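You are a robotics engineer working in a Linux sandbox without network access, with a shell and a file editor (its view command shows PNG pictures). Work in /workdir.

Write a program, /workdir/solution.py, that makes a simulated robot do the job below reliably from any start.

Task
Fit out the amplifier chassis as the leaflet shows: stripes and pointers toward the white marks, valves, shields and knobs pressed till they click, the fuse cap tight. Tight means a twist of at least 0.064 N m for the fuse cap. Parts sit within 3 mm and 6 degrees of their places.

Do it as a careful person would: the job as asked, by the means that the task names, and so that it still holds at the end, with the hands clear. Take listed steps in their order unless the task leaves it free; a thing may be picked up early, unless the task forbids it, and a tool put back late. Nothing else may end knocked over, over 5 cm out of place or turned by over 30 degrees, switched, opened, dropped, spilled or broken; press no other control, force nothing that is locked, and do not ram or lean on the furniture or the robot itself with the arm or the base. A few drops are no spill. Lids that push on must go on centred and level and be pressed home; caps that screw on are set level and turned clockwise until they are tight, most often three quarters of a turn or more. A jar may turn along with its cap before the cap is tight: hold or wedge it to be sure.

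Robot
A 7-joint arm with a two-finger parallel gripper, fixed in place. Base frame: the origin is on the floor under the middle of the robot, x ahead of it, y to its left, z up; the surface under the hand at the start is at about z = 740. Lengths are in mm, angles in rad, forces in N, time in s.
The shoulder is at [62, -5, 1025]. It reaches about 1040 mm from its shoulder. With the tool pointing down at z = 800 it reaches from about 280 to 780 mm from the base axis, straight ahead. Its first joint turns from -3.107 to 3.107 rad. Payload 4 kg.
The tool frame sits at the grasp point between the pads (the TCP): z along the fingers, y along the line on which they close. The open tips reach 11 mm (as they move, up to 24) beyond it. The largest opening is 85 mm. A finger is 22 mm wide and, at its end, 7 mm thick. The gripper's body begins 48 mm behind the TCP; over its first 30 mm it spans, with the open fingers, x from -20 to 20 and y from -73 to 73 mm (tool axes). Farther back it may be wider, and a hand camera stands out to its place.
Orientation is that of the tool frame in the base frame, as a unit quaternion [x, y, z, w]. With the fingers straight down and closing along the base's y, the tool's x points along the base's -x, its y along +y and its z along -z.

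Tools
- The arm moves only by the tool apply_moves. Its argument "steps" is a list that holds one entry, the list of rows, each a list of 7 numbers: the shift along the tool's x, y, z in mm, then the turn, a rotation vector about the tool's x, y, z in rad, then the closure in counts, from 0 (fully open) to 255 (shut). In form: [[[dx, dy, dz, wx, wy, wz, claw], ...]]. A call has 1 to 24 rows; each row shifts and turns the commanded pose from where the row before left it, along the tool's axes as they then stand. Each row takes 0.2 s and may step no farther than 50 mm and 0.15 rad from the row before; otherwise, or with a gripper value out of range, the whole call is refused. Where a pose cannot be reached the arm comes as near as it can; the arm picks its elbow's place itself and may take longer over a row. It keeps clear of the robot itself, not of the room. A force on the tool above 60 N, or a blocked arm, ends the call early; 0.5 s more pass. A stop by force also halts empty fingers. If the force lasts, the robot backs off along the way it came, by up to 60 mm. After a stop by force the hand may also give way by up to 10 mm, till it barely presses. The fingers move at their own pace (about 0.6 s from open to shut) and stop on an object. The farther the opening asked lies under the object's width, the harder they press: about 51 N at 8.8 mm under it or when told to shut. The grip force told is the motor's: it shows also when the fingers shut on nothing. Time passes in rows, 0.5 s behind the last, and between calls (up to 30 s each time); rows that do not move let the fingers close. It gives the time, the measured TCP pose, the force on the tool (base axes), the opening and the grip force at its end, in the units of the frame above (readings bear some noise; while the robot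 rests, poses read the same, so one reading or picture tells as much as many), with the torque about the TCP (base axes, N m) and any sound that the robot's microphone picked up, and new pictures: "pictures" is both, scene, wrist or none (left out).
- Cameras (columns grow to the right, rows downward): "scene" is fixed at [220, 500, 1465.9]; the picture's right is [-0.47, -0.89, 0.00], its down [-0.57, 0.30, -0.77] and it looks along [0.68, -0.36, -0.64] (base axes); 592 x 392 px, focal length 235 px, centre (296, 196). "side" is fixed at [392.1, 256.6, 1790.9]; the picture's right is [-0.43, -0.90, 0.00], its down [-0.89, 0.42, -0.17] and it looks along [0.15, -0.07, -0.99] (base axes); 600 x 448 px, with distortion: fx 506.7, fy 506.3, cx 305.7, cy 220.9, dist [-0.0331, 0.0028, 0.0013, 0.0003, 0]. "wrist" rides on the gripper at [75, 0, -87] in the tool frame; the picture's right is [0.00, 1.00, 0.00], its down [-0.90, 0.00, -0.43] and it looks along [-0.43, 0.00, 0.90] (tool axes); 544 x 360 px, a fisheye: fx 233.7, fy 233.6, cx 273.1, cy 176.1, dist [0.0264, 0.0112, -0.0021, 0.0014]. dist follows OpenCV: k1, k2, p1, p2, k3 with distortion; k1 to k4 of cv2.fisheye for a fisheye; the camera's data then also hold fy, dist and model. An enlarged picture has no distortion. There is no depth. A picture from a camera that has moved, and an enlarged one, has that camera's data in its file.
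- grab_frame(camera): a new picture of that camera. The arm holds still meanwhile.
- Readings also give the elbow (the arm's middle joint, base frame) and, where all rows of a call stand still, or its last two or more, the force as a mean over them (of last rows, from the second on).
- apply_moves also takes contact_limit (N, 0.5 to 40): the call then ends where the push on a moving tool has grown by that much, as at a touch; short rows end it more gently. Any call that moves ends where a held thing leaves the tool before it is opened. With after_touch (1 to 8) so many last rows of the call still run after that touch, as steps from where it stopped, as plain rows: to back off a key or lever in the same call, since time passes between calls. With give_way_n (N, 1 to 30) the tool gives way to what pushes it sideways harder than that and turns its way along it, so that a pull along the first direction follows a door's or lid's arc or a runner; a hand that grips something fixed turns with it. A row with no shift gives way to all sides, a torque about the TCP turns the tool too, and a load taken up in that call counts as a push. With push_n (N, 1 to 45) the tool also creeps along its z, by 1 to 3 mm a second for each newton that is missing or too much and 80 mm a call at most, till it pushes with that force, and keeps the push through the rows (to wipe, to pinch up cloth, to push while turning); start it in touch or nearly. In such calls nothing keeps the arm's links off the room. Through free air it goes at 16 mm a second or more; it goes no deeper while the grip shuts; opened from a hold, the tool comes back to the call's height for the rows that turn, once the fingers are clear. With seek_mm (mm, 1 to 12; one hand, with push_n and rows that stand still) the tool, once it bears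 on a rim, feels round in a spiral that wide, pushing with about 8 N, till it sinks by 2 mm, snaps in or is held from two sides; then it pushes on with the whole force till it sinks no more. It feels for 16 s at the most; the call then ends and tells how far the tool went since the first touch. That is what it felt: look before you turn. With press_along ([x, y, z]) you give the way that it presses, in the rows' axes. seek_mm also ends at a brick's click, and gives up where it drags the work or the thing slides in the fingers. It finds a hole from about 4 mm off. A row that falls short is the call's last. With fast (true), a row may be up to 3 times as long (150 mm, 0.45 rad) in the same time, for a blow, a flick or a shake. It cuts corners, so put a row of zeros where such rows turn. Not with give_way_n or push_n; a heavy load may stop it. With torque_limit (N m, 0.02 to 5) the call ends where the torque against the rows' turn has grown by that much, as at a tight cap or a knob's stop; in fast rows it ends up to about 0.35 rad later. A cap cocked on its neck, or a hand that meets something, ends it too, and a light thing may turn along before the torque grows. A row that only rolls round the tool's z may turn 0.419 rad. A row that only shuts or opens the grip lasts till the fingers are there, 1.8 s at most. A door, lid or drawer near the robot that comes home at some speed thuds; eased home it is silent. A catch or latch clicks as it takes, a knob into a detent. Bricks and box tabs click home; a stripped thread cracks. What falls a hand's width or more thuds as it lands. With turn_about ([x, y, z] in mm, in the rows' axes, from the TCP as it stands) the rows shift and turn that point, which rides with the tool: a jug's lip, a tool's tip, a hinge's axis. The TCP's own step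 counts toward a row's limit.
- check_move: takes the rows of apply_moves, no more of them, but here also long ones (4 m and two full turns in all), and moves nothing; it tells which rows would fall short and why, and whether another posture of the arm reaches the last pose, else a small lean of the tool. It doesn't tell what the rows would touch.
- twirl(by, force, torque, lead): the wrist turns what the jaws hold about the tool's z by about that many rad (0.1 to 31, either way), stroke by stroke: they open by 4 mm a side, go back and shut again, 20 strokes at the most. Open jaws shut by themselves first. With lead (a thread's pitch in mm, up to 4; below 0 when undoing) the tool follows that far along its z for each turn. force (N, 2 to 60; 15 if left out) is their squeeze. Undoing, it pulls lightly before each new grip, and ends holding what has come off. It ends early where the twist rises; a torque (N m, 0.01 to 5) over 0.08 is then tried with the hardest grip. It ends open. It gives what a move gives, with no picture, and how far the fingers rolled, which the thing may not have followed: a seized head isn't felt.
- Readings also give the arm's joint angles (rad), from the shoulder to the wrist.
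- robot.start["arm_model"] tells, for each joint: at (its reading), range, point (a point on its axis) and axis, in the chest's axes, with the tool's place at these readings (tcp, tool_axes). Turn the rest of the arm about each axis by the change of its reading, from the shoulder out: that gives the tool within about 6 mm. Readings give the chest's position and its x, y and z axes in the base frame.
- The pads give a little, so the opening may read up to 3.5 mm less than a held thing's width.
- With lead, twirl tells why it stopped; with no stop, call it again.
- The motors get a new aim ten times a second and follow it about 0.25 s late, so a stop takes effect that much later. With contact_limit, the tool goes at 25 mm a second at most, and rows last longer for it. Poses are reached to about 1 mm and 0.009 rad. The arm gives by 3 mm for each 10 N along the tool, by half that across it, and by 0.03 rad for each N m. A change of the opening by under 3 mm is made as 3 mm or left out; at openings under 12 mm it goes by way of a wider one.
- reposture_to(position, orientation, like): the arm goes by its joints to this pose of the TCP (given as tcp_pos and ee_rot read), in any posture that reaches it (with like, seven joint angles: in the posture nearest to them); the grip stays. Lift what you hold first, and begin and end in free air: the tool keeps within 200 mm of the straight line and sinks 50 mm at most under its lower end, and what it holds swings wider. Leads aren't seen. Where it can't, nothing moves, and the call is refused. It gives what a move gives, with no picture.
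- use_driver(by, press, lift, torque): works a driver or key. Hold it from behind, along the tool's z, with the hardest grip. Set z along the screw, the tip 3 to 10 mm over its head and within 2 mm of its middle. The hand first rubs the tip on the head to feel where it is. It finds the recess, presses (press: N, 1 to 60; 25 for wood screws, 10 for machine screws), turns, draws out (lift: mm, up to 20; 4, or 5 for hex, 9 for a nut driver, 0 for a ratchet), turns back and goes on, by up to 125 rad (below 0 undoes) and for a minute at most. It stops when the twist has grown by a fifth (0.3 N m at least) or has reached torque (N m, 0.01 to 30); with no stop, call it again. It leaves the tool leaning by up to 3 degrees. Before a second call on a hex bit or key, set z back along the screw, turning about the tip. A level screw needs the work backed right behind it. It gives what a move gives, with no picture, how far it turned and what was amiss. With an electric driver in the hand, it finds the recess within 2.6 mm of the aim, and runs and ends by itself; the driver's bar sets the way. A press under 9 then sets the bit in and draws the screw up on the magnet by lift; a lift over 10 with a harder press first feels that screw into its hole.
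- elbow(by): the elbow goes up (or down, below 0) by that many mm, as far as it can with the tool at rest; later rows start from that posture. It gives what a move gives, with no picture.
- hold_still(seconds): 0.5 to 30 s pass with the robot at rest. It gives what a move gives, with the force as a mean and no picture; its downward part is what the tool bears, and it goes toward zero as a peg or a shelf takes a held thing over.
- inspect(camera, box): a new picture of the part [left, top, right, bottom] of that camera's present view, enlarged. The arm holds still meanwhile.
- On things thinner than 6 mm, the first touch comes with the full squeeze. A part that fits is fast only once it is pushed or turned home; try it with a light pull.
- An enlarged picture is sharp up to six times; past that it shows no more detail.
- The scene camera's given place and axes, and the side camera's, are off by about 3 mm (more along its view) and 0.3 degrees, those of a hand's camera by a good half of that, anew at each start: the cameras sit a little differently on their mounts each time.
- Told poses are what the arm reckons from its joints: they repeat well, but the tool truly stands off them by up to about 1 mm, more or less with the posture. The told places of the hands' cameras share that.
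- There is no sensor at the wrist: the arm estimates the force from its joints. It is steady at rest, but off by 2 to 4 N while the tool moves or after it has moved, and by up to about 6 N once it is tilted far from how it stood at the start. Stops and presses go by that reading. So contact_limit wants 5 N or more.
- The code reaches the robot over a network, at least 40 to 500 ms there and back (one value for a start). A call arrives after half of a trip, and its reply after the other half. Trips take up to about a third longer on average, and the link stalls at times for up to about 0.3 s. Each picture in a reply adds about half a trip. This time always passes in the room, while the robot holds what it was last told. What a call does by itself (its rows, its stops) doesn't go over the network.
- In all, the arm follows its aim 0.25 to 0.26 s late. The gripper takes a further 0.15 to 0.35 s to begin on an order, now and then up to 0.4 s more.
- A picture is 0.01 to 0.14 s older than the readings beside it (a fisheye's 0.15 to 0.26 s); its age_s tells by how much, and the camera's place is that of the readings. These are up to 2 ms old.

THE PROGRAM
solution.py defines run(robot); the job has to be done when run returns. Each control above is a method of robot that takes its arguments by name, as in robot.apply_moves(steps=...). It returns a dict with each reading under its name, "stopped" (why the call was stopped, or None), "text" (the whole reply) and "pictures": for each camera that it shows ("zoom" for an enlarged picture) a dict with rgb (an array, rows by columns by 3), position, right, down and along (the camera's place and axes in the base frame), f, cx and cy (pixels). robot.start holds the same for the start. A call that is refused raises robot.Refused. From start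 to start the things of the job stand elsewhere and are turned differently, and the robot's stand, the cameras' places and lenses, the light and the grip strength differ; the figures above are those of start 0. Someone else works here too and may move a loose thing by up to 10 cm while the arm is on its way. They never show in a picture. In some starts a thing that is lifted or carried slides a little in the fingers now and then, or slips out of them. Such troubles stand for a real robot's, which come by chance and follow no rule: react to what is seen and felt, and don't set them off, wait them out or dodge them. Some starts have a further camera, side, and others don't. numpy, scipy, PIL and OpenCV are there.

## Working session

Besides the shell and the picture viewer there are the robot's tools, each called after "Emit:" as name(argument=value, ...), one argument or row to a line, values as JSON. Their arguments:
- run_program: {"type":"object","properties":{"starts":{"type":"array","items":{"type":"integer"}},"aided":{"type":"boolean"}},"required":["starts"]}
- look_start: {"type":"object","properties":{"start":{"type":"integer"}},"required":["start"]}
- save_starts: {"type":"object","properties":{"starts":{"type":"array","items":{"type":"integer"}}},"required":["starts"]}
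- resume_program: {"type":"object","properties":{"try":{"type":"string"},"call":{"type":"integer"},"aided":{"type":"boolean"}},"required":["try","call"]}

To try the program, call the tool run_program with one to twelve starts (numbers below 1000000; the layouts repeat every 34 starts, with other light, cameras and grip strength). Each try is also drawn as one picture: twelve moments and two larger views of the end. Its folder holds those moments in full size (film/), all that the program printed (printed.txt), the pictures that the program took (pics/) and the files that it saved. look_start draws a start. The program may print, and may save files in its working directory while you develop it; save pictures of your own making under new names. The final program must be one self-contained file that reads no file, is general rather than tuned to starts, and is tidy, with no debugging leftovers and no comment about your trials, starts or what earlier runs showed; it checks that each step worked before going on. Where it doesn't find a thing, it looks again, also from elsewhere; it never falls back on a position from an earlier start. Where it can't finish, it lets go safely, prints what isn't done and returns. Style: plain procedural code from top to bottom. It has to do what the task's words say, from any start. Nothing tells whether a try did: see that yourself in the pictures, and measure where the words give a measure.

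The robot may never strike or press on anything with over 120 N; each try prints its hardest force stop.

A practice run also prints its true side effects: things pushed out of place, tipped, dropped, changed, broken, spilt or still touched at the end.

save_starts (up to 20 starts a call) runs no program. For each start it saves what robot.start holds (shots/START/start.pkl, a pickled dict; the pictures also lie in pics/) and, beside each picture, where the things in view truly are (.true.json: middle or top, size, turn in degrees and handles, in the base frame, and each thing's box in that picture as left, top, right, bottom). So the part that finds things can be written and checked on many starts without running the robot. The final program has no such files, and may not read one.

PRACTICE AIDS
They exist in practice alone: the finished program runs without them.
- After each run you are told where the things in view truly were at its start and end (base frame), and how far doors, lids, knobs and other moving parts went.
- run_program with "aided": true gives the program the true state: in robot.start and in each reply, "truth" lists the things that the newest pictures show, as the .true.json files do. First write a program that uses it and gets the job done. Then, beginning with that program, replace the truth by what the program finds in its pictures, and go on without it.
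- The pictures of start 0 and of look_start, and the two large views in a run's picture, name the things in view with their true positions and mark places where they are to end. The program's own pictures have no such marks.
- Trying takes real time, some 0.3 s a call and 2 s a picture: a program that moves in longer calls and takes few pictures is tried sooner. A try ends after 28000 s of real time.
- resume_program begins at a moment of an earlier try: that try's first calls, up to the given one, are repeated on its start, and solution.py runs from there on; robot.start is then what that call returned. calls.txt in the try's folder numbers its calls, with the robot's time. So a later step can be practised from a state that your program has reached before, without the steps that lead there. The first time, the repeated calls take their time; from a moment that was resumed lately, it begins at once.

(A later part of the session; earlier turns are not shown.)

```bash
cd /workdir; cat final.py; cat ends.py
```

```text
"""Builds the tidy program (final_solution.py) from src/."""
import glob,re,ast
text=''.join(open(f).read() for f in sorted(glob.glob('/workdir/src/*.py')))
out=[]
for line in text.split('\n'):
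    s=line.strip()
    if s.startswith(('note(','checkpoint()','pickle.dump(','if ONLY')) or re.match(r'if .*: note\(',s): continue
    out.append(line)
text='\n'.join(out).replace("        if not restore():\n            survey()\n","        survey()\n")
tree=ast.parse(text)
for w in ('note','ONLY','pickle','checkpoint','restore','open('): 
    hits=[l for l in text.split('\n') if re.search(r'\b'+re.escape(w),l) and 'is_open' not in l]
    if hits: print(w,hits)
defined=[n.name for n in tree.body if isinstance(n,ast.FunctionDef)]+[t.id for n in tree.body if isinstance(n,ast.Assign) for x in n.targets for t in ast.walk(x) if isinstance(t,ast.Name)]
used=[n.id for n in ast.walk(tree) if isinstance(n,ast.Name) and isinstance(n.ctx,ast.Load)]
print('unused:',[d for d in defined if d not in used and d!='run'])
import builtins
for f in tree.body:
    if isinstance(f,ast.FunctionDef):
        st={n.id for n in ast.walk(f) if isinstance(n,ast.Name) and isinstance(n.ctx,ast.Store)}; ld={n.id for n in ast.walk(f) if isinstance(n,ast.Name) and isinstance(n.ctx,ast.Load)}
        args={a.arg for n in ast.walk(f) if isinstance(n,ast.arguments) for a in n.args+[x for x in (n.vararg,n.kwarg) if x]}
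        inner={n.name for n in ast.walk(f) if isinstance(n,(ast.FunctionDef,ast.ExceptHandler))}
        if (st|args)-ld-{'_'}: print('unused in',f.name,(st|args)-ld-{'_'})
        miss=ld-st-args-inner-set(defined)-set(dir(builtins))-{'np','cv2','ndimage','optimize','Rotation','Trouble'}
        if miss: print('UNDEFINED in',f.name,miss)
open('/workdir/final_solution.py','w').write(text); print(len(text.split('\n')),'lines; longest',max(map(len,text.split('\n'))))
import sys,glob,os
from PIL import Image, ImageDraw
run=sys.argv[1]; starts=sys.argv[2:]
W=Image.new('RGB',(1280,400*((len(starts)+1)//2)))
for k,s in enumerate(starts):
    im=Image.open('runs/%s_start%s/film.png'%(run,s)).convert('RGB').crop((0,600,640,1000))
    ImageDraw.Draw(im).text((22,4),s,fill=(255,255,255)); W.paste(im,(640*(k%2),400*(k//2)))
W.save('tmp/ends.png')
rows=[]
for s in starts:
    d='runs/%s_start%s'%(run,s)
    calls=[l.split() for l in open(d+'/calls.txt')]
    ins=[int(c[0]) for c in calls if c[3]=='inspect']
    fs=sorted(glob.glob(d+'/pics/*_zoom.png'),key=lambda f:int(os.path.basename(f).split('_')[0]))
    tw=[int(c[0]) for c in calls if c[3]=='twirl']
    import numpy as np, json
    def red(f):
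        a=np.asarray(Image.open(f).convert('RGB').resize((64,64))).astype(float)[16:48,16:48]
        return ((a[...,0]>2.2*a[...,1]+10)&(a[...,0]>2.2*a[...,2]+10)).mean()
    if tw: last=max(i for i,c in enumerate(ins) if c<tw[0])
    else:
        gaps=[(b-a,i) for i,(a,b) in enumerate(zip(ins,ins[1:]))]; last=max(gaps)[1]
    rows.append((s,fs[last-13:last+1]))
W=Image.new('RGB',(14*125,125*len(rows)))
for r,(s,fs) in enumerate(rows):
    for c,f in enumerate(fs):
        im=Image.open(f).convert('RGB').resize((125,125),Image.LANCZOS).point(lambda v:min(255,int(255*(v/255)**0.7)))
        ImageDraw.Draw(im).text((2,2),s+' '+os.path.basename(f)[:-9],fill=(255,255,0)); W.paste(im,(125*c,125*r))
W.save('tmp/fuses.png')
```

```bash
cd /workdir; sed -n 125,185p runs/038_start296/log.txt | cut -c1-215; echo; sed -n 118,142p runs/038_start287/log.txt | cut -c1-215
```

```text
#124 c335 t649 r797/82 touched 7.08 [-0.77  0.13]
#125 c336 t650 r800/82 lean 12 [ 0.1 -0.2 -1.2] [-4.2, -0.1, 11.2] 
#126 c337 t652 r803/82 lean 20 [-0.3 -0.2 -3.3] [-4.2, -0.4, 15.4] 
#127 c338 t653 r806/82 lean 20 [-0.4 -0.1 -6.3] [-2.0, -0.3, 12.9] snap
#128 c339 t654 r809/82 height True snap <-0.1 -1.1 0.8 z(-0.00 0.00 1.00) yaw0.3>
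#129 c342 t659 r814/82 checkpoint 465
#130 c343 t659 r816/83 plan preamp 5,32 <-5.7 1.5 41.5 z(0.25 -0.07 -0.97) yaw165.0> -24,-35
#131 c347 t670 r824/84 still there preamp 0.34 1.05 <611.0 458.3 751.9 z(-0.00 0.00 1.00) yaw2.7>
#132 c352 t678 r830/84 gripped preamp 20.40 20.80
#133 c357 t687 r844/84 grip preamp [0.18 0.24 0.22] 3 35.72 <0.6 -0.2 5.0 z(-0.23 0.06 0.97) yaw0.4> <576.8 168.1 830.3 z(0.06 0.23 0.97) yaw-89.5>
#134 c358 t687 r846/84 chassis [0.49] [0.37] [-0.04  0.18 -0.01] <611.3 144.8 786.1 z(0.00 -0.00 1.00) yaw-90.1>
#135 c361 t692 r857/84 poised [-1.07 -1.97 12.56]
#136 c362 t694 r860/84 touched 10.76 [-1.29 -2.26]
#137 c363 t695 r863/84 lean 12 [-0.4  0.1 -1. ] [-1.7, -4.0, 11.9] 
#138 c364 t696 r866/84 lean 20 [ 0.   0.1 -1.6] [-2.8, -4.0, 17.9] 
#139 c365 t697 r870/84 lean 28 [-0.1  0.1 -2. ] [-3.7, -4.0, 23.8] 
#140 c367 t698 r875/85 grip preamp [0.25 0.27 0.25] 0 35.79 <0.1 0.0 0.1 z(-0.00 -0.00 1.00) yaw0.0> <576.2 167.0 795.1 z(0.00 0.00 1.00) yaw-89.8>
#141 c367 t698 r875/85 height False  <2.1 -1.1 9.1 z(-0.00 0.00 1.00) yaw0.4>
#142 c369 t700 r880/85 grip preamp [0.25 0.27 0.27] 0 35.82 <0.0 -0.0 0.1 z(-0.00 -0.00 1.00) yaw0.0> <576.1 169.1 824.6 z(0.00 -0.00 1.00) yaw-89.8>
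#143 c370 t700 r882/85 chassis [0.51] [0.36] [-0.    0.17 -0.05] <611.3 144.7 786.1 z(0.00 -0.00 1.00) yaw-90.1>
#144 c373 t704 r891/85 poised [ 0.87  0.08 11.76]
#145 c374 t706 r895/85 touched 11.46 [0.47 0.28]
#146 c375 t714 r917/85 sought 10.39 [-1.25 -2.08] stopped in row 1: it sank and bears again, or is held from two sides; the commanded pose i [-1.1, -3.0, -1.1]
#147 c377 t716 r923/85 eased 11.66 [-1.23 -2.12] [-1.1, 0.1, 2.0]
#148 c378 t717 r926/85 lean 12 [ 0.1 -0.  -1.6] [-2.0, 0.6, 10.4] 
#149 c379 t719 r929/85 lean 12 [ 0.1 -0.  -1.8] [-2.4, 0.4, 11.9] 
#150 c380 t720 r932/85 lean 20 [-0.   0.2 -2.4] [-2.9, 0.5, 16.7] 
#151 c381 t721 r935/85 lean 28 [ 0.2  0.2 -2.9] [-3.7, 1.0, 23.6] 
#152 c383 t722 r939/85 grip preamp [0.27 0.29 0.27] 0 35.97 <0.2 -0.0 0.3 z(0.00 -0.00 1.00) yaw0.0> <575.9 166.9 795.1 z(0.00 -0.00 1.00) yaw-89.9>
#153 c383 t722 r939/85 height False  <2.1 -1.1 9.2 z(0.00 -0.00 1.00) yaw0.3>
#154 c385 t724 r944/85 grip preamp [0.25 0.31 0.29] 1 31.11 <-1.6 0.3 6.1 z(-0.09 0.02 1.00) yaw0.1> <576.7 168.5 830.2 z(0.02 0.09 1.00) yaw-89.8>
#155 c386 t724 r946/86 chassis [0.53] [0.36] [ 0.19  0.32 -0.01] <611.4 144.5 786.1 z(0.00 -0.00 1.00) yaw-90.1>
#156 c388 t728 r955/86 touched 17.17 [-1.13 -1.66]
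#157 c389 t745 r997/86 sought 16.07 [-1.76 -2.47] None [-1.1, -2.2, -1.5]
#158 c391 t747 r1003/86 eased 18.57 [-2.65 -4.27] [-0.6, 1.5, 3.8]
#159 c392 t748 r1005/86 lean 12 [-0.1  0.  -0.1] [-2.1, 1.4, 12.0] 
#160 c393 t750 r1008/86 lean 20 [-0.2  0.4 -0.3] [-2.4, 0.9, 17.9] 
#161 c394 t751 r1011/86 lean 28 [ 1.   2.  -3.1] [0.8, 5.4, 19.9] 
#162 c396 t752 r1015/86 grip preamp [0.25 0.28 0.26] 0 31.19 <0.2 -0.0 0.1 z(-0.00 -0.00 1.00) yaw-0.0> <575.6 166.5 802.0 z(-0.01 -0.00 1.00) yaw-89.5>
#163 c396 t752 r1015/86 height False  <2.7 -1.6 16.4 z(0.00 -0.01 1.00) yaw0.7>
Trying again: the preamp would not go into its seat.
#165 c397 t754 r1018/86 checkpoint 465
#166 c409 t775 r1040/88 examine preamp 0.10 <399.8 283.4 780.2 z(-0.06 -0.91 -0.40) yaw165.7>
#167 c419 t798 r1061/91 sweep chassis [392. 272. 739.] 120 <611.1 144.7 786.1 z(0.00 -0.00 1.00) yaw-90.0>
#168 c419 t798 r1065/94 candidate preamp 0.44 [393.35 244.52 749.51]
#169 c426 t818 r1085/96 examine preamp 0.58 <393.3 275.3 749.8 z(-0.00 -1.00 -0.00) yaw-0.0>
#170 c426 t818 r1087/97 plan preamp 5,58 <-16.6 4.4 50.1 z(0.48 -0.13 -0.87) yaw165.0> -24,-35
#171 c432 t833 r1100/97 still there preamp 0.66 0.61 <393.5 274.9 749.6 z(-0.00 -1.00 -0.00) yaw0.2>
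#172 c438 t841 r1107/97 gripped preamp 20.40 20.80
#173 c441 t845 r1114/97 REFUSED reposture_to it found no way there; nothing moved [-0.19  0.41 -0.08  2.14  2.01 -1.2  -0.69] [ 0.18  0.34 -0.04  1.88  1.24 -0.13  0.71]
#174 c443 t848 r1119/97 REFUSED reposture_to it found no way there; nothing moved [-0.04  0.38 -0.09  2.    1.63 -0.65  0.01] [ 0.18  0.34 -0.04  1.88  1.24 -0.13  0.71]
#175 c446 t852 r1124/97 REFUSED reposture_to it found no way there; nothing moved [ 0.2   0.34 -0.01  1.88  1.2  -0.14  0.74] [0.55 0.27 0.   1.61 0.47 0.94 2.12]
#176 c447 t852 r1125/97 REFUSED reposture_to it found no way there; nothing moved [ 0.2   0.34 -0.01  1.88  1.2  -0.14  0.74] [ 0.37  0.3  -0.    1.75  0.83  0.4   1.43]
#177 c452 t862 r1139/97 grip preamp [0.33 0.29 0.34] 0 60.78 <-0.1 -0.4 -0.2 z(-0.00 -0.00 1.00) yaw-0.0> <576.6 168.4 826.0 z(0.00 -0.00 1.00) yaw-0.1>
#178 c453 t862 r1141/98 chassis [0.41] [0.41] [-0.3  -0.23 -0.02] <610.9 145.0 786.1 z(0.00 -0.00 1.00) yaw-90.0>
#179 c456 t866 r1150/98 poised [ 0.2  -0.11 10.99]
#180 c457 t868 r1155/98 touched 6.60 [-0.   -0.36]
#181 c458 t869 r1158/98 lean 12 [ 0.4 -0.3 -0.9] [-1.0, 0.3, 11.2] 
#182 c459 t870 r1161/98 lean 20 [ 0.2 -0.2 -3. ] [-2.4, 0.1, 16.5] 
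#183 c460 t872 r1164/98 lean 20 [ 0.1 -0.3 -6.4] [0.4, 1.3, 12.3] snap
#184 c461 t873 r1167/98 height True snap <0.7 -0.0 0.3 z(-0.00 0.00 1.00) yaw89.9>

#117 c335 t678 r777/85 still there preamp 0.30 2.12 <646.0 411.2 751.0 z(0.02 0.01 1.00) yaw2.5>
#118 c341 t686 r783/85 gripped preamp 20.80 20.80
#119 c346 t699 r805/85 grip preamp [0.08 0.17 0.22] 2 48.91 <-0.0 4.4 -0.3 z(0.00 0.01 1.00) yaw0.0> <723.4 110.4 826.2 z(0.00 -0.01 1.00) yaw-170.3>
#120 c347 t699 r806/85 chassis [0.54] [0.49] [ 0.25 -0.18 -0.  ] <648.6 67.1 785.8 z(-0.00 0.00 1.00) yaw-170.2>
#121 c350 t704 r813/85 poised [-1.18  0.36 11.14]
#122 c351 t706 r816/85 touched 4.59 [0.4  0.78]
#123 c352 t707 r818/85 lean 12 [-0.8 -0.7  0.1] [-1.5, -0.5, 8.9] 
#124 c353 t708 r820/85 lean 20 [-0.9 -0.8  0.1] [-1.4, 0.1, 13.0] 
#125 c354 t709 r822/85 lean 28 [-0.7 -0.8  0.1] [-2.4, 0.0, 19.0] 
#126 c355 t711 r824/85 lean 36 [-0.9 -0.8  0.1] [-3.2, -0.4, 25.0] 
#127 c357 t712 r827/86 grip preamp [0.25 0.19 0.16] 0 49.00 <-0.1 -0.1 0.2 z(0.00 0.00 1.00) yaw0.0> <721.9 116.6 790.5 z(-0.00 -0.01 1.00) yaw-170.4>
#128 c357 t712 r827/86 height False  <0.3 -0.4 4.8 z(-0.00 0.01 1.00) yaw-0.1>
#129 c359 t713 r831/86 grip preamp [0.22 0.16 0.2 ] 0 48.99 <0.0 -0.1 0.1 z(-0.00 -0.00 1.00) yaw0.0> <721.9 116.6 820.2 z(0.00 -0.01 1.00) yaw-170.4>
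#130 c360 t713 r832/86 chassis [0.53] [0.45] [ 0.17 -0.48 -0.04] <648.6 67.4 785.8 z(-0.00 0.00 1.00) yaw-170.2>
#131 c363 t717 r838/86 poised [-0.82 -0.59  9.63]
#132 c364 t719 r842/86 touched 5.03 [0.96 0.53]
#133 c365 t737 r872/86 sought 1.14 [-0.06 -4.09] None [-0.4, -4.9, -3.7]
#134 c367 t739 r876/86 eased 1.22 [-0.07 -3.99] [2.4, 4.0, 1.7]
#135 c368 t740 r878/86 lean 12 [ 0.1 -0.  -0. ] [1.5, 3.8, 10.5] 
#136 c369 t741 r881/86 lean 20 [-0.1 -0.2 -3.3] [4.2, 4.1, 10.3] snap
#137 c370 t743 r883/86 height True snap <0.8 4.1 -2.2 z(0.00 0.00 1.00) yaw0.0>
#138 c373 t747 r887/86 checkpoint 433
#139 c374 t748 r900/98 plan preamp 5,202 <-21.1 5.6 18.7 z(0.93 -0.25 0.26) yaw165.0> None
#140 c377 t768 r918/99 still there preamp 0.65 0.54 <728.5 271.8 748.6 z(0.96 -0.28 -0.00) yaw74.6>
#141 c381 t774 r922/99 gripped preamp 20.80 20.80
```

```bash
cd /workdir; python3 final.py; cp -r src src_bak_039; cp final_solution.py final_039.py; cp final_solution.py solution.py; python3 -m py_compile solution.py; md5sum solution.py; diff final_030.py solution.py
```

```text
unused: []
2212 lines; longest 149
7161d49db8c8182b8a2af3a01bc3d9f5  solution.py
100a101
> UNPRESSED = ('fuse', 'cap')
1097c1098,1100
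<     gaps[(kind == 'fuse') & (abs(poses[:, 2, 2]) > 0.5)] = 20
---
>     if kind == 'fuse':
>         on_end = (abs(poses[:, 2, 2]) > 0.99) & (poses[:, 2, 3] < state['table'] + DECK - 3)
>         gaps[(abs(poses[:, 2, 2]) > 0.5) & ~on_end] = 20
1101c1104
<     on_its_head = (kind in VALVES) & (poses[:, 2, 2] < -0.45)
---
>     on_its_head = (kind in VALVES) & (poses[:, 2, 2] < (-0.9 if kind in STRIPED else -0.45))
1140a1144,1145
>     if not small and part['hunts'] > 1:
>         seeds = np.r_[seeds, propped_seeds(part, views, centre, reach)]
1157a1163,1167
> def anchor_of(kind):
>     """The point of a part around which it shows its main tint."""
>     return 21 * Z if kind in STRIPED else middle_of(kind)
> 
> 
1169,1171c1179,1194
<     anchor = 21 * Z if kind in STRIPED else middle_of(kind)
<     rest = -((skin(kind) - anchor) @ axes[:, 2].T).min(0)
<     return pose((points[hottest] - level * Z)[:, None] + rest[:, None] * Z, axes).reshape(-1, 4, 4) @ pose(-anchor)
---
>     rest = -((skin(kind) - anchor_of(kind)) @ axes[:, 2].T).min(0)
>     return pose((points[hottest] - level * Z)[:, None] + rest[:, None] * Z, axes).reshape(-1, 4, 4) @ pose(-anchor_of(kind))
> 
> 
> def propped_seeds(part, views, centre, reach):
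>     """Poses that lean steeply from the table or the deck against something, wherever the views show the part's tint."""
>     kind, seeds = part['kind'], []
>     points, shape = plot(centre, reach, 5, 0)
>     surface = skin(kind)
>     for ground, tilt in grid(state['table'] + np.array([0, DECK]), np.array([30, 45, 60, 120, 135, 150]) * DEG):
>         axes = ROLLS @ spin(tilt, Y)
>         points[:, 2] = ground - ((surface - anchor_of(kind)) @ axes[0, 2]).min()
>         heat = ndimage.uniform_filter(tint_map(views, points, MAIN_TINT[kind]).reshape(shape), 3).ravel() * edge_map(views, points)
>         poses = pose(points[np.argsort(-heat)[:200], None], axes).reshape(-1, 4, 4) @ pose(-anchor_of(kind))
>         seeds.append(poses[abs(clearance(poses, surface[::5], np.zeros(len(surface[::5])), scene_solids(part)[1:], worst=-8)) < 7])
>     return np.concatenate(seeds)
1498c1521
< # the heights of a part's foot at which it meets its seat, and below which it has found its way in
---
> # the heights of a part's foot at which it meets its seat, below which it has found its way in, and below which it stands by itself
1500a1524
> STEADY = dict(ENTERED, rectifier=4.5, power=4.5)
1641c1665
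<     if kind == 'fuse' and ends and not stands(part):
---
>     if kind == 'fuse' and ends:
1882a1907,1918
> def feel_into(tool, place, width):
>     """Lets the held part feel round for the way into its place; then eases off and sets the hand straight."""
>     down = (-state['tool'][2, :3]).tolist()
>     send([[0] * 6], push_n=10, seek_mm=width, press_along=down)
>     send([[0] * 6] * 4, push_n=2, press_along=down)
>     move(shifted(tool, (state['tool'] @ state['grip'] - place)[:3, 3]), contact_limit=9)
>     for _ in range(2):
>         sideways = np.array(state['reply']['ft_force']) * (1, 1, 0)
>         if np.linalg.norm(sideways) > 5:
>             send([(give_of(joints_now(), 0.7 * sideways).reshape(2, 3) @ state['tool'][:3, :3]).ravel()])
> 
> 
1893,1897c1929,1931
<         if attempt and kind not in STRIPED and foot_height(place) > ENTERED[kind]:
<             down = (-state['tool'][2, :3]).tolist()
<             send([[0] * 6], push_n=10, seek_mm=1 + 2 * attempt, press_along=down)
<             send([[0] * 6] * 4, push_n=2, press_along=down)
<             move(shifted(tool, (state['tool'] @ state['grip'] - place)[:3, 3]), contact_limit=9)
---
>         on_rim = kind == 'cap' or foot_height(place) > ENTERED[kind]  # a cap stands almost as low on the rim as on its seat
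>         if on_rim and kind not in STRIPED and (attempt or kind in UNPRESSED):
>             feel_into(tool, place, max(4, 1 + 2 * attempt))
1899,1902c1933,1936
<         sank = abs(foot_height(place)) < ENTERED[kind] and np.linalg.norm((state['tool'] @ state['grip'] - place)[:2, 3]) < 5
<         if kind in ('fuse', 'cap'):
<             return sank or press(tool[2, 3] + 2.5, -np.inf, 13, 13)
<         forces = (12, 28) if kind in STRIPED else (19, 28 if kind in VALVES else 48)
---
>         sank = abs(foot_height(place)) < STEADY[kind] and np.linalg.norm((state['tool'] @ state['grip'] - place)[:2, 3]) < 5
>         if kind in UNPRESSED:
>             break
>         forces = (12, 40) if kind in STRIPED else (19, 28 if kind in VALVES else 48)
1914c1948
<         measure_grip(1.15 if attempt else 1.4)
---
>         measure_grip(1.15 if attempt and kind not in UNPRESSED else 1.4)
1922c1956
<         if not inside:
---
>         if not inside and kind not in UNPRESSED:
1924c1958
<             measure_grip(1.15 if kind not in ('fuse', 'cap') else 1.6)
---
>             measure_grip(1.15)
1926c1960,1961
<             inside = -8 < off[2, 3] < ENTERED[kind] and np.hypot(off[0, 3], off[1, 3]) < 2.8 and off[2, 2] > 0.99
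---
>             highest = STEADY[kind] if attempt < 2 else ENTERED[kind]
>             inside = -8 < off[2, 3] < highest and np.hypot(off[0, 3], off[1, 3]) < 2.8 and off[2, 2] > 0.99
```

Emit:
run_program(
  starts=[299,300,301,302,303,304,305,306],
)

```text
start 299: the program ran to its end; ended at 1816 s after 883 calls; force stops 0; side effects: none; picture: runs/039_start299/film.png
truly, at the start (base frame, mm): amplifier chassis middle [626.0, 73.0, 789.0], turned -90.0 degrees; power valve middle [565.0, 259.0, 755.0], turned -84.0 degrees; power valve middle [678.0, 408.0, 793.0], turned -90.0 degrees; rectifier valve middle [678.0, 342.0, 800.0], turned -90.0 degrees; preamp valve middle [610.0, 408.0, 783.0], turned -90.0 degrees; valve shield middle [695.0, -152.0, 780.0], turned -90.0 degrees; preamp valve middle [542.0, 408.0, 783.0], turned -90.0 degrees; valve shield middle [612.0, -154.0, 761.0], turned -38.0 degrees; preamp valve middle [542.0, 342.0, 783.0], turned -90.0 degrees; valve shield middle [567.0, -246.0, 761.0], turned -86.0 degrees; pointer knob middle [499.0, -306.0, 748.0], turned 80.0 degrees; pointer knob middle [472.0, -97.0, 750.0], turned 139.0 degrees; fuse cap middle [694.0, -276.0, 749.0], turned 6.0 degrees; valve rack middle [610.0, 375.0, 750.0], turned -90.0 degrees
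truly, at the end (base frame, mm): amplifier chassis middle [625.0, 72.0, 789.0], turned -90.0 degrees; power valve middle [667.0, 75.0, 831.0], turned -90.0 degrees; power valve middle [667.0, 136.0, 831.0], turned -90.0 degrees; rectifier valve middle [667.0, 12.0, 839.0], turned -90.0 degrees; preamp valve middle [590.0, 97.0, 818.0], turned -179.0 degrees; valve shield middle [589.0, 208.0, 819.0], turned 170.0 degrees; preamp valve middle [590.0, 152.0, 818.0], turned 88.0 degrees; valve shield middle [590.0, 96.0, 819.0], turned -146.0 degrees; preamp valve middle [589.0, 209.0, 818.0], turned -171.0 degrees; valve shield middle [590.0, 152.0, 819.0], turned -61.0 degrees; pointer knob middle [587.0, 36.0, 798.0], turned -90.0 degrees; pointer knob middle [587.0, -18.0, 798.0], turned -90.0 degrees; fuse cap middle [591.0, -71.0, 813.0], turned 141.0 degrees; shield board middle [610.0, -185.0, 749.0], turned -90.0 degrees; amplifier leaflet middle [831.0, 177.0, 873.0], turned -90.0 degrees; valve rack middle [610.0, 375.0, 750.0], turned -90.0 degrees
Trying again: the shield is no longer where it was.
Trying again: the knob is no longer where it was.
Trying again: the knob is no longer where it was.

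start 300: the program ran to its end; ended at 1483 s after 669 calls; force stops 0; side effects: none; picture: runs/039_start300/film.png
truly, at the start (base frame, mm): amplifier chassis middle [623.0, 166.0, 789.0], turned 88.0 degrees; cartridge fuse middle [720.0, 402.0, 764.0], turned 90.0 degrees; power valve middle [640.0, -92.0, 793.0], turned 90.0 degrees; power valve middle [572.0, -158.0, 793.0], turned 90.0 degrees; rectifier valve middle [572.0, -92.0, 800.0], turned 90.0 degrees; preamp valve middle [640.0, -158.0, 783.0], turned 90.0 degrees; valve shield middle [454.0, 432.0, 754.0], turned -15.0 degrees; preamp valve middle [708.0, -158.0, 783.0], turned 90.0 degrees; valve shield middle [574.0, 449.0, 761.0], turned -117.0 degrees; preamp valve middle [674.0, -33.0, 750.0], turned 68.0 degrees; valve shield middle [768.0, 436.0, 759.0], turned 0.0 degrees; pointer knob middle [624.0, 384.0, 758.0], turned 6.0 degrees; pointer knob middle [583.0, 374.0, 758.0], turned 16.0 degrees; fuse cap middle [609.0, 497.0, 757.0], turned -15.0 degrees; amplifier leaflet middle [392.0, 118.0, 873.0], turned 90.0 degrees
truly, at the end (base frame, mm): amplifier chassis middle [623.0, 167.0, 789.0], turned 88.0 degrees; cartridge fuse middle [663.0, 308.0, 802.0], turned 88.0 degrees; power valve middle [581.0, 166.0, 831.0], turned 88.0 degrees; power valve middle [580.0, 105.0, 831.0], turned 88.0 degrees; rectifier valve middle [583.0, 229.0, 839.0], turned 88.0 degrees; preamp valve middle [656.0, 86.0, 818.0], turned 76.0 degrees; valve shield middle [656.0, 86.0, 819.0], turned 118.0 degrees; preamp valve middle [655.0, 30.0, 818.0], turned 83.0 degrees; valve shield middle [658.0, 142.0, 819.0], turned -90.0 degrees; preamp valve middle [658.0,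 142.0, 818.0], turned 170.0 degrees; valve shield middle [655.0, 30.0, 819.0], turned -68.0 degrees; pointer knob middle [664.0, 255.0, 798.0], turned 88.0 degrees; pointer knob middle [663.0, 201.0, 798.0], turned 88.0 degrees; fuse cap middle [662.0, 308.0, 813.0], turned -26.0 degrees; amplifier leaflet middle [392.0, 118.0, 873.0], turned 90.0 degrees; shield board middle [640.0, 435.0, 749.0], turned 90.0 degrees

start 301: the program ran to its end; ended at 1736 s after 744 calls; force stops 0; side effects: none; picture: runs/039_start301/film.png
truly, at the start (base frame, mm): amplifier chassis middle [610.0, 145.0, 789.0], turned -90.0 degrees; power valve middle [610.0, 392.0, 793.0], turned -90.0 degrees; power valve middle [678.0, 458.0, 793.0], turned -90.0 degrees; rectifier valve middle [678.0, 392.0, 800.0], turned -90.0 degrees; preamp valve middle [610.0, 458.0, 783.0], turned -90.0 degrees; valve shield middle [610.0, -295.0, 754.0], turned -116.0 degrees; preamp valve middle [542.0, 458.0, 783.0], turned -90.0 degrees; valve shield middle [676.0, -141.0, 761.0], turned -151.0 degrees; preamp valve middle [657.0, 337.0, 750.0], turned -107.0 degrees; valve shield middle [743.0, -46.0, 754.0], turned 43.0 degrees; pointer knob middle [703.0, -219.0, 750.0], turned 0.0 degrees; pointer knob middle [587.0, -216.0, 752.0], turned -18.0 degrees; fuse cap middle [591.0, -153.0, 757.0], turned -132.0 degrees; shield board middle [610.0, -135.0, 749.0], turned -90.0 degrees
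truly, at the end (base frame, mm): amplifier chassis middle [610.0, 145.0, 789.0], turned -90.0 degrees; power valve middle [651.0, 147.0, 831.0], turned -90.0 degrees; power valve middle [652.0, 208.0, 831.0], turned -90.0 degrees; rectifier valve middle [651.0, 84.0, 839.0], turned -90.0 degrees; preamp valve middle [575.0, 225.0, 818.0], turned -92.0 degrees; valve shield middle [575.0, 225.0, 819.0], turned 113.0 degrees; preamp valve middle [575.0, 281.0, 818.0], turned 175.0 degrees; valve shield middle [575.0, 169.0, 819.0], turned -106.0 degrees; preamp valve middle [575.0, 168.0, 818.0], turned 18.0 degrees; valve shield middle [575.0, 281.0, 819.0], turned 92.0 degrees; pointer knob middle [572.0, 109.0, 798.0], turned -91.0 degrees; pointer knob middle [572.0, 55.0, 798.0], turned -90.0 degrees; fuse cap middle [575.0, 2.0, 813.0], turned -176.0 degrees; amplifier leaflet middle [857.0, 203.0, 873.0], turned -90.0 degrees; shield board middle [610.0, -135.0, 749.0], turned -90.0 degrees; valve rack middle [610.0, 425.0, 750.0], turned -90.0 degrees

start 302: the program ran to its end; ended at 1273 s after 622 calls; force stops 0; side effects: none; picture: runs/039_start302/film.png
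truly, at the start (base frame, mm): amplifier chassis middle [544.0, 259.0, 789.0], turned -7.0 degrees; power valve middle [610.0, 442.0, 793.0], turned -90.0 degrees; power valve middle [678.0, 508.0, 793.0], turned -90.0 degrees; rectifier valve middle [678.0, 442.0, 800.0], turned -90.0 degrees; preamp valve middle [610.0, 508.0, 783.0], turned -90.0 degrees; valve shield middle [489.0, 98.0, 754.0], turned 101.0 degrees; preamp valve middle [544.0, 378.0, 750.0], turned -119.0 degrees; valve shield middle [695.0, -118.0, 780.0], turned -90.0 degrees; preamp valve middle [542.0, 442.0, 783.0], turned -90.0 degrees; valve shield middle [569.0, -163.0, 759.0], turned -90.0 degrees; pointer knob middle [589.0, -31.0, 758.0], turned 84.0 degrees; pointer knob middle [493.0, -165.0, 752.0], turned -58.0 degrees; fuse cap middle [632.0, -113.0, 757.0], turned -68.0 degrees; valve rack middle [610.0, 475.0, 750.0], turned -90.0 degrees
truly, at the end (base frame, mm): amplifier chassis middle [544.0, 259.0, 789.0], turned -7.0 degrees; power valve middle [486.0, 307.0, 831.0], turned -7.0 degrees; power valve middle [547.0, 300.0, 831.0], turned -7.0 degrees; rectifier valve middle [610.0, 293.0, 839.0], turned -7.0 degrees; preamp valve middle [460.0, 234.0, 818.0], turned -99.0 degrees; valve shield middle [460.0, 234.0, 819.0], turned 132.0 degrees; preamp valve middle [517.0, 227.0, 818.0], turned 138.0 degrees; valve shield middle [405.0, 241.0, 819.0], turned -61.0 degrees; preamp valve middle [405.0, 240.0, 818.0], turned -9.0 degrees; valve shield middle [516.0, 227.0, 819.0], turned -113.0 degrees; pointer knob middle [575.0, 216.0, 798.0], turned -7.0 degrees; pointer knob middle [629.0, 210.0, 798.0], turned -7.0 degrees; fuse cap middle [682.0, 207.0, 813.0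], turned -31.0 degrees; valve rack middle [610.0, 475.0, 750.0], turned -90.0 degrees; amplifier leaflet middle [849.0, 334.0, 873.0], turned -87.0 degrees; shield board middle [610.0, -85.0, 749.0], turned -90.0 degrees

start 303: the program ran to its end; ended at 3247 s after 1510 calls; force stops 1, the hardest at 69 N; side effects: none; picture: runs/039_start303/film.png
truly, at the start (base frame, mm): amplifier chassis middle [695.0, 95.0, 789.0], turned -173.0 degrees; cartridge fuse middle [720.0, 302.0, 764.0], turned 90.0 degrees; power valve middle [637.0, -195.0, 793.0], turned 85.0 degrees; power valve middle [648.0, -109.0, 755.0], turned -46.0 degrees; rectifier valve middle [585.0, -108.0, 758.0], turned 114.0 degrees; preamp valve middle [702.0, -134.0, 750.0], turned 93.0 degrees; valve shield middle [555.0, 302.0, 780.0], turned 90.0 degrees; preamp valve middle [699.0, -267.0, 783.0], turned 85.0 degrees; valve shield middle [546.0, 349.0, 761.0], turned -173.0 degrees; preamp valve middle [695.0, -108.0, 750.0], turned 108.0 degrees; valve shield middle [683.0, 413.0, 759.0], turned 90.0 degrees; pointer knob middle [609.0, 356.0, 758.0], turned 177.0 degrees; pointer knob middle [678.0, 314.0, 758.0], turned -17.0 degrees; fuse cap middle [570.0, 427.0, 749.0], turned 75.0 degrees; valve rack middle [634.0, -227.0, 750.0], turned 85.0 degrees; t-shirt middle [652.0, -455.0, 751.0], its own corners (two of the hem, then the upper outer ends) [[495.0, -500.0, 749.0], [495.0, -408.0, 750.0], [597.0, -355.0, 750.0], [597.0, -556.0, 750.0]], the middle of its top edge [469.0, -455.0, 742.0], 29% lying open
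truly, at the end (base frame, mm): amplifier chassis middle [694.0, 94.0, 789.0], turned -173.0 degrees; cartridge fuse middle [548.0, 111.0, 802.0], turned -113.0 degrees; power valve middle [762.0, 60.0, 831.0], turned -173.0 degrees; power valve middle [702.0, 54.0, 831.0], turned -173.0 degrees; rectifier valve middle [639.0, 46.0, 839.0], turned -173.0 degrees; preamp valve middle [714.0, 132.0, 818.0], turned -91.0 degrees; valve shield middle [769.0, 139.0, 819.0], turned -85.0 degrees; preamp valve middle [769.0, 139.0, 818.0], turned -96.0 degrees; valve shield middle [301.0, 628.0, 754.0], turned 145.0 degrees; preamp valve middle [825.0, 146.0, 818.0], turned -128.0 degrees; valve shield middle [714.0, 132.0, 819.0], turned 156.0 degrees; pointer knob middle [600.0, 121.0, 798.0], turned -174.0 degrees; pointer knob middle [654.0, 128.0, 798.0], turned -173.0 degrees; fuse cap middle [548.0, 111.0, 813.0], turned -35.0 degrees; shield board middle [639.0, 335.0, 749.0], turned 90.0 degrees; amplifier leaflet middle [378.0, 154.0, 873.0], turned 88.0 degrees
Trying again: the fingers did not close on the preamp as planned.
Trying again: the shield slipped out of the fingers.
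Trying again: the fuse slipped out of the fingers.
Trying again: the fuse slipped out of the fingers.
Not done: the shield at (-136, -35) on the chassis.

start 304: the program ran to its end; ended at 1821 s after 801 calls; force stops 0; side effects: none; picture: runs/039_start304/film.png
truly, at the start (base frame, mm): amplifier chassis middle [562.0, -163.0, 789.0], turned 3.0 degrees; cartridge fuse middle [530.0, -352.0, 764.0], turned -90.0 degrees; power valve middle [648.0, 58.0, 755.0], turned -145.0 degrees; power valve middle [678.0, 208.0, 793.0], turned -90.0 degrees; rectifier valve middle [678.0, 142.0, 800.0], turned -90.0 degrees; preamp valve middle [610.0, 208.0, 783.0], turned -90.0 degrees; valve shield middle [658.0, -357.0, 761.0], turned 165.0 degrees; preamp valve middle [542.0, 208.0, 783.0], turned -90.0 degrees; valve shield middle [657.0, -272.0, 754.0], turned -51.0 degrees; preamp valve middle [586.0, 66.0, 750.0], turned 61.0 degrees; valve shield middle [576.0, -414.0, 761.0], turned 3.0 degrees; pointer knob middle [590.0, -352.0, 758.0], turned 64.0 degrees; pointer knob middle [548.0, -483.0, 748.0], turned 77.0 degrees; fuse cap middle [634.0, -441.0, 757.0], turned 103.0 degrees; shield board middle [610.0, -385.0, 749.0], turned -90.0 degrees
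truly, at the end (base frame, mm): amplifier chassis middle [562.0, -163.0, 789.0], turned 3.0 degrees; cartridge fuse middle [707.0, -190.0, 802.0], turned -8.0 degrees; power valve middle [558.0, -121.0, 831.0], turned 3.0 degrees; power valve middle [497.0, -124.0, 831.0], turned 3.0 degrees; rectifier valve middle [621.0, -118.0, 838.0], turned 3.0 degrees; preamp valve middle [540.0, -199.0, 818.0], turned -10.0 degrees; valve shield middle [540.0, -199.0, 819.0], turned -86.0 degrees; preamp valve middle [484.0, -202.0, 818.0], turned 5.0 degrees; valve shield middle [428.0, -205.0, 819.0], turned -32.0 degrees; preamp valve middle [428.0, -206.0, 818.0], turned -150.0 degrees; valve shield middle [484.0, -202.0, 819.0], turned 159.0 degrees; pointer knob middle [654.0, -196.0, 798.0], turned 3.0 degrees; pointer knob middle [600.0, -199.0, 798.0], turned 3.0 degrees; fuse cap middle [707.0, -190.0, 813.0], turned 23.0 degrees; shield board middle [610.0, -385.0, 749.0], turned -90.0 degrees; amplifier leaflet middle [850.0, -70.0, 873.0], turned -90.0 degrees
Trying again: the shield slipped out of the fingers.
Trying again: the shield slipped out of the fingers.

start 305: the program ran to its end; ended at 1239 s after 619 calls; force stops 0; side effects: none; picture: runs/039_start305/film.png
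truly, at the start (base frame, mm): amplifier chassis middle [581.0, 93.0, 789.0], turned -95.0 degrees; cartridge fuse middle [530.0, -152.0, 764.0], turned -90.0 degrees; power valve middle [610.0, 342.0, 793.0], turned -90.0 degrees; power valve middle [678.0, 408.0, 793.0], turned -90.0 degrees; rectifier valve middle [678.0, 342.0, 800.0], turned -90.0 degrees; preamp valve middle [610.0, 408.0, 783.0], turned -90.0 degrees; valve shield middle [712.0, -313.0, 754.0], turned 99.0 degrees; preamp valve middle [542.0, 408.0, 783.0], turned -90.0 degrees; valve shield middle [727.0, -208.0, 760.0], turned 0.0 degrees; preamp valve middle [542.0, 342.0, 783.0], turned -90.0 degrees; valve shield middle [616.0, -224.0, 761.0], turned 38.0 degrees; pointer knob middle [569.0, -163.0, 758.0], turned -99.0 degrees; pointer knob middle [589.0, -111.0, 755.0], turned 43.0 degrees; fuse cap middle [642.0, -148.0, 757.0], turned 148.0 degrees; valve rack middle [610.0, 375.0, 750.0], turned -90.0 degrees
truly, at the end (base frame, mm): amplifier chassis middle [581.0, 93.0, 789.0], turned -95.0 degrees; cartridge fuse middle [534.0, -47.0, 802.0], turned -95.0 degrees; power valve middle [627.0, 152.0, 831.0], turned -95.0 degrees; power valve middle [622.0, 91.0, 831.0], turned -95.0 degrees; rectifier valve middle [616.0, 29.0, 838.0], turned -95.0 degrees; preamp valve middle [552.0, 176.0, 818.0], turned 76.0 degrees; valve shield middle [552.0, 175.0, 819.0], turned 67.0 degrees; preamp valve middle [548.0, 120.0, 818.0], turned 157.0 degrees; valve shield middle [557.0, 231.0, 819.0], turned -54.0 degrees; preamp valve middle [557.0, 231.0, 818.0], turned 76.0 degrees; valve shield middle [548.0, 120.0, 819.0], turned 158.0 degrees; pointer knob middle [535.0, 6.0,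 798.0], turned -96.0 degrees; pointer knob middle [539.0, 60.0, 798.0], turned -95.0 degrees; fuse cap middle [534.0, -47.0, 813.0], turned 103.0 degrees; shield board middle [610.0, -185.0, 749.0], turned -90.0 degrees; amplifier leaflet middle [865.0, 130.0, 873.0], turned -91.0 degrees

start 306: the program ran to its end; ended at 1577 s after 791 calls; force stops 0; side effects: none; picture: runs/039_start306/film.png
truly, at the start (base frame, mm): amplifier chassis middle [658.0, 188.0, 789.0], turned -92.0 degrees; power valve middle [660.0, 442.0, 793.0], turned -90.0 degrees; power valve middle [617.0, 375.0, 755.0], turned -94.0 degrees; rectifier valve middle [728.0, 442.0, 800.0], turned -90.0 degrees; preamp valve middle [660.0, 508.0, 783.0], turned -90.0 degrees; valve shield middle [621.0, -39.0, 761.0], turned 109.0 degrees; preamp valve middle [670.0, 382.0, 764.0], turned -110.0 degrees; valve shield middle [540.0, -104.0, 760.0], turned 180.0 degrees; preamp valve middle [592.0, 442.0, 783.0], turned -90.0 degrees; valve shield middle [757.0, -40.0, 761.0], turned 18.0 degrees; pointer knob middle [531.0, -153.0, 752.0], turned -123.0 degrees; pointer knob middle [654.0, -165.0, 752.0], turned -23.0 degrees; fuse cap middle [747.0, -162.0, 749.0], turned 66.0 degrees
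truly, at the end (base frame, mm): amplifier chassis middle [658.0, 188.0, 789.0], turned -92.0 degrees; power valve middle [701.0, 250.0, 831.0], turned -92.0 degrees; power valve middle [700.0, 189.0, 831.0], turned -92.0 degrees; rectifier valve middle [698.0, 126.0, 839.0], turned -92.0 degrees; preamp valve middle [623.0, 213.0, 818.0], turned -120.0 degrees; valve shield middle [623.0, 213.0, 819.0], turned 166.0 degrees; preamp valve middle [625.0, 269.0, 818.0], turned -113.0 degrees; valve shield middle [627.0, 325.0, 819.0], turned 150.0 degrees; preamp valve middle [626.0, 326.0, 818.0], turned -93.0 degrees; valve shield middle [625.0, 269.0, 819.0], turned -95.0 degrees; pointer knob middle [616.0, 100.0, 798.0], turned -92.0 degrees; pointer knob middle [618.0, 154.0, 798.0], turned -92.0 degrees; fuse cap middle [618.0, 47.0, 813.0], turned -31.0 degrees; shield board middle [660.0, -85.0, 749.0], turned -90.0 degrees; amplifier leaflet middle [898.0, 229.0, 873.0], turned -89.0 degrees; valve rack middle [658.0, 482.0, 750.0], turned -93.0 degrees
Trying again: the preamp is no longer where it was.
Trying again: the preamp is no longer where it was.
```

```bash
cd /workdir; export OMP_NUM_THREADS=1 OPENBLAS_NUM_THREADS=1; md5sum solution.py; cat runs/039_start303/printed.txt; awk '{print $4}' runs/039_start303/calls.txt | sort | uniq -c; awk 'NF>4' runs/039_start303/calls.txt | head -20; python3 ends.py 039 299 300 301 302 303 304 305 306
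```

```text
7161d49db8c8182b8a2af3a01bc3d9f5  solution.py
Trying again: the fingers did not close on the preamp as planned.
Trying again: the shield slipped out of the fingers.
Trying again: the fuse slipped out of the fingers.
Trying again: the fuse slipped out of the fingers.
Not done: the shield at (-136, -35) on the chassis.
    387 apply_moves
    406 inspect
    704 reposture_to
      1 twirl
```

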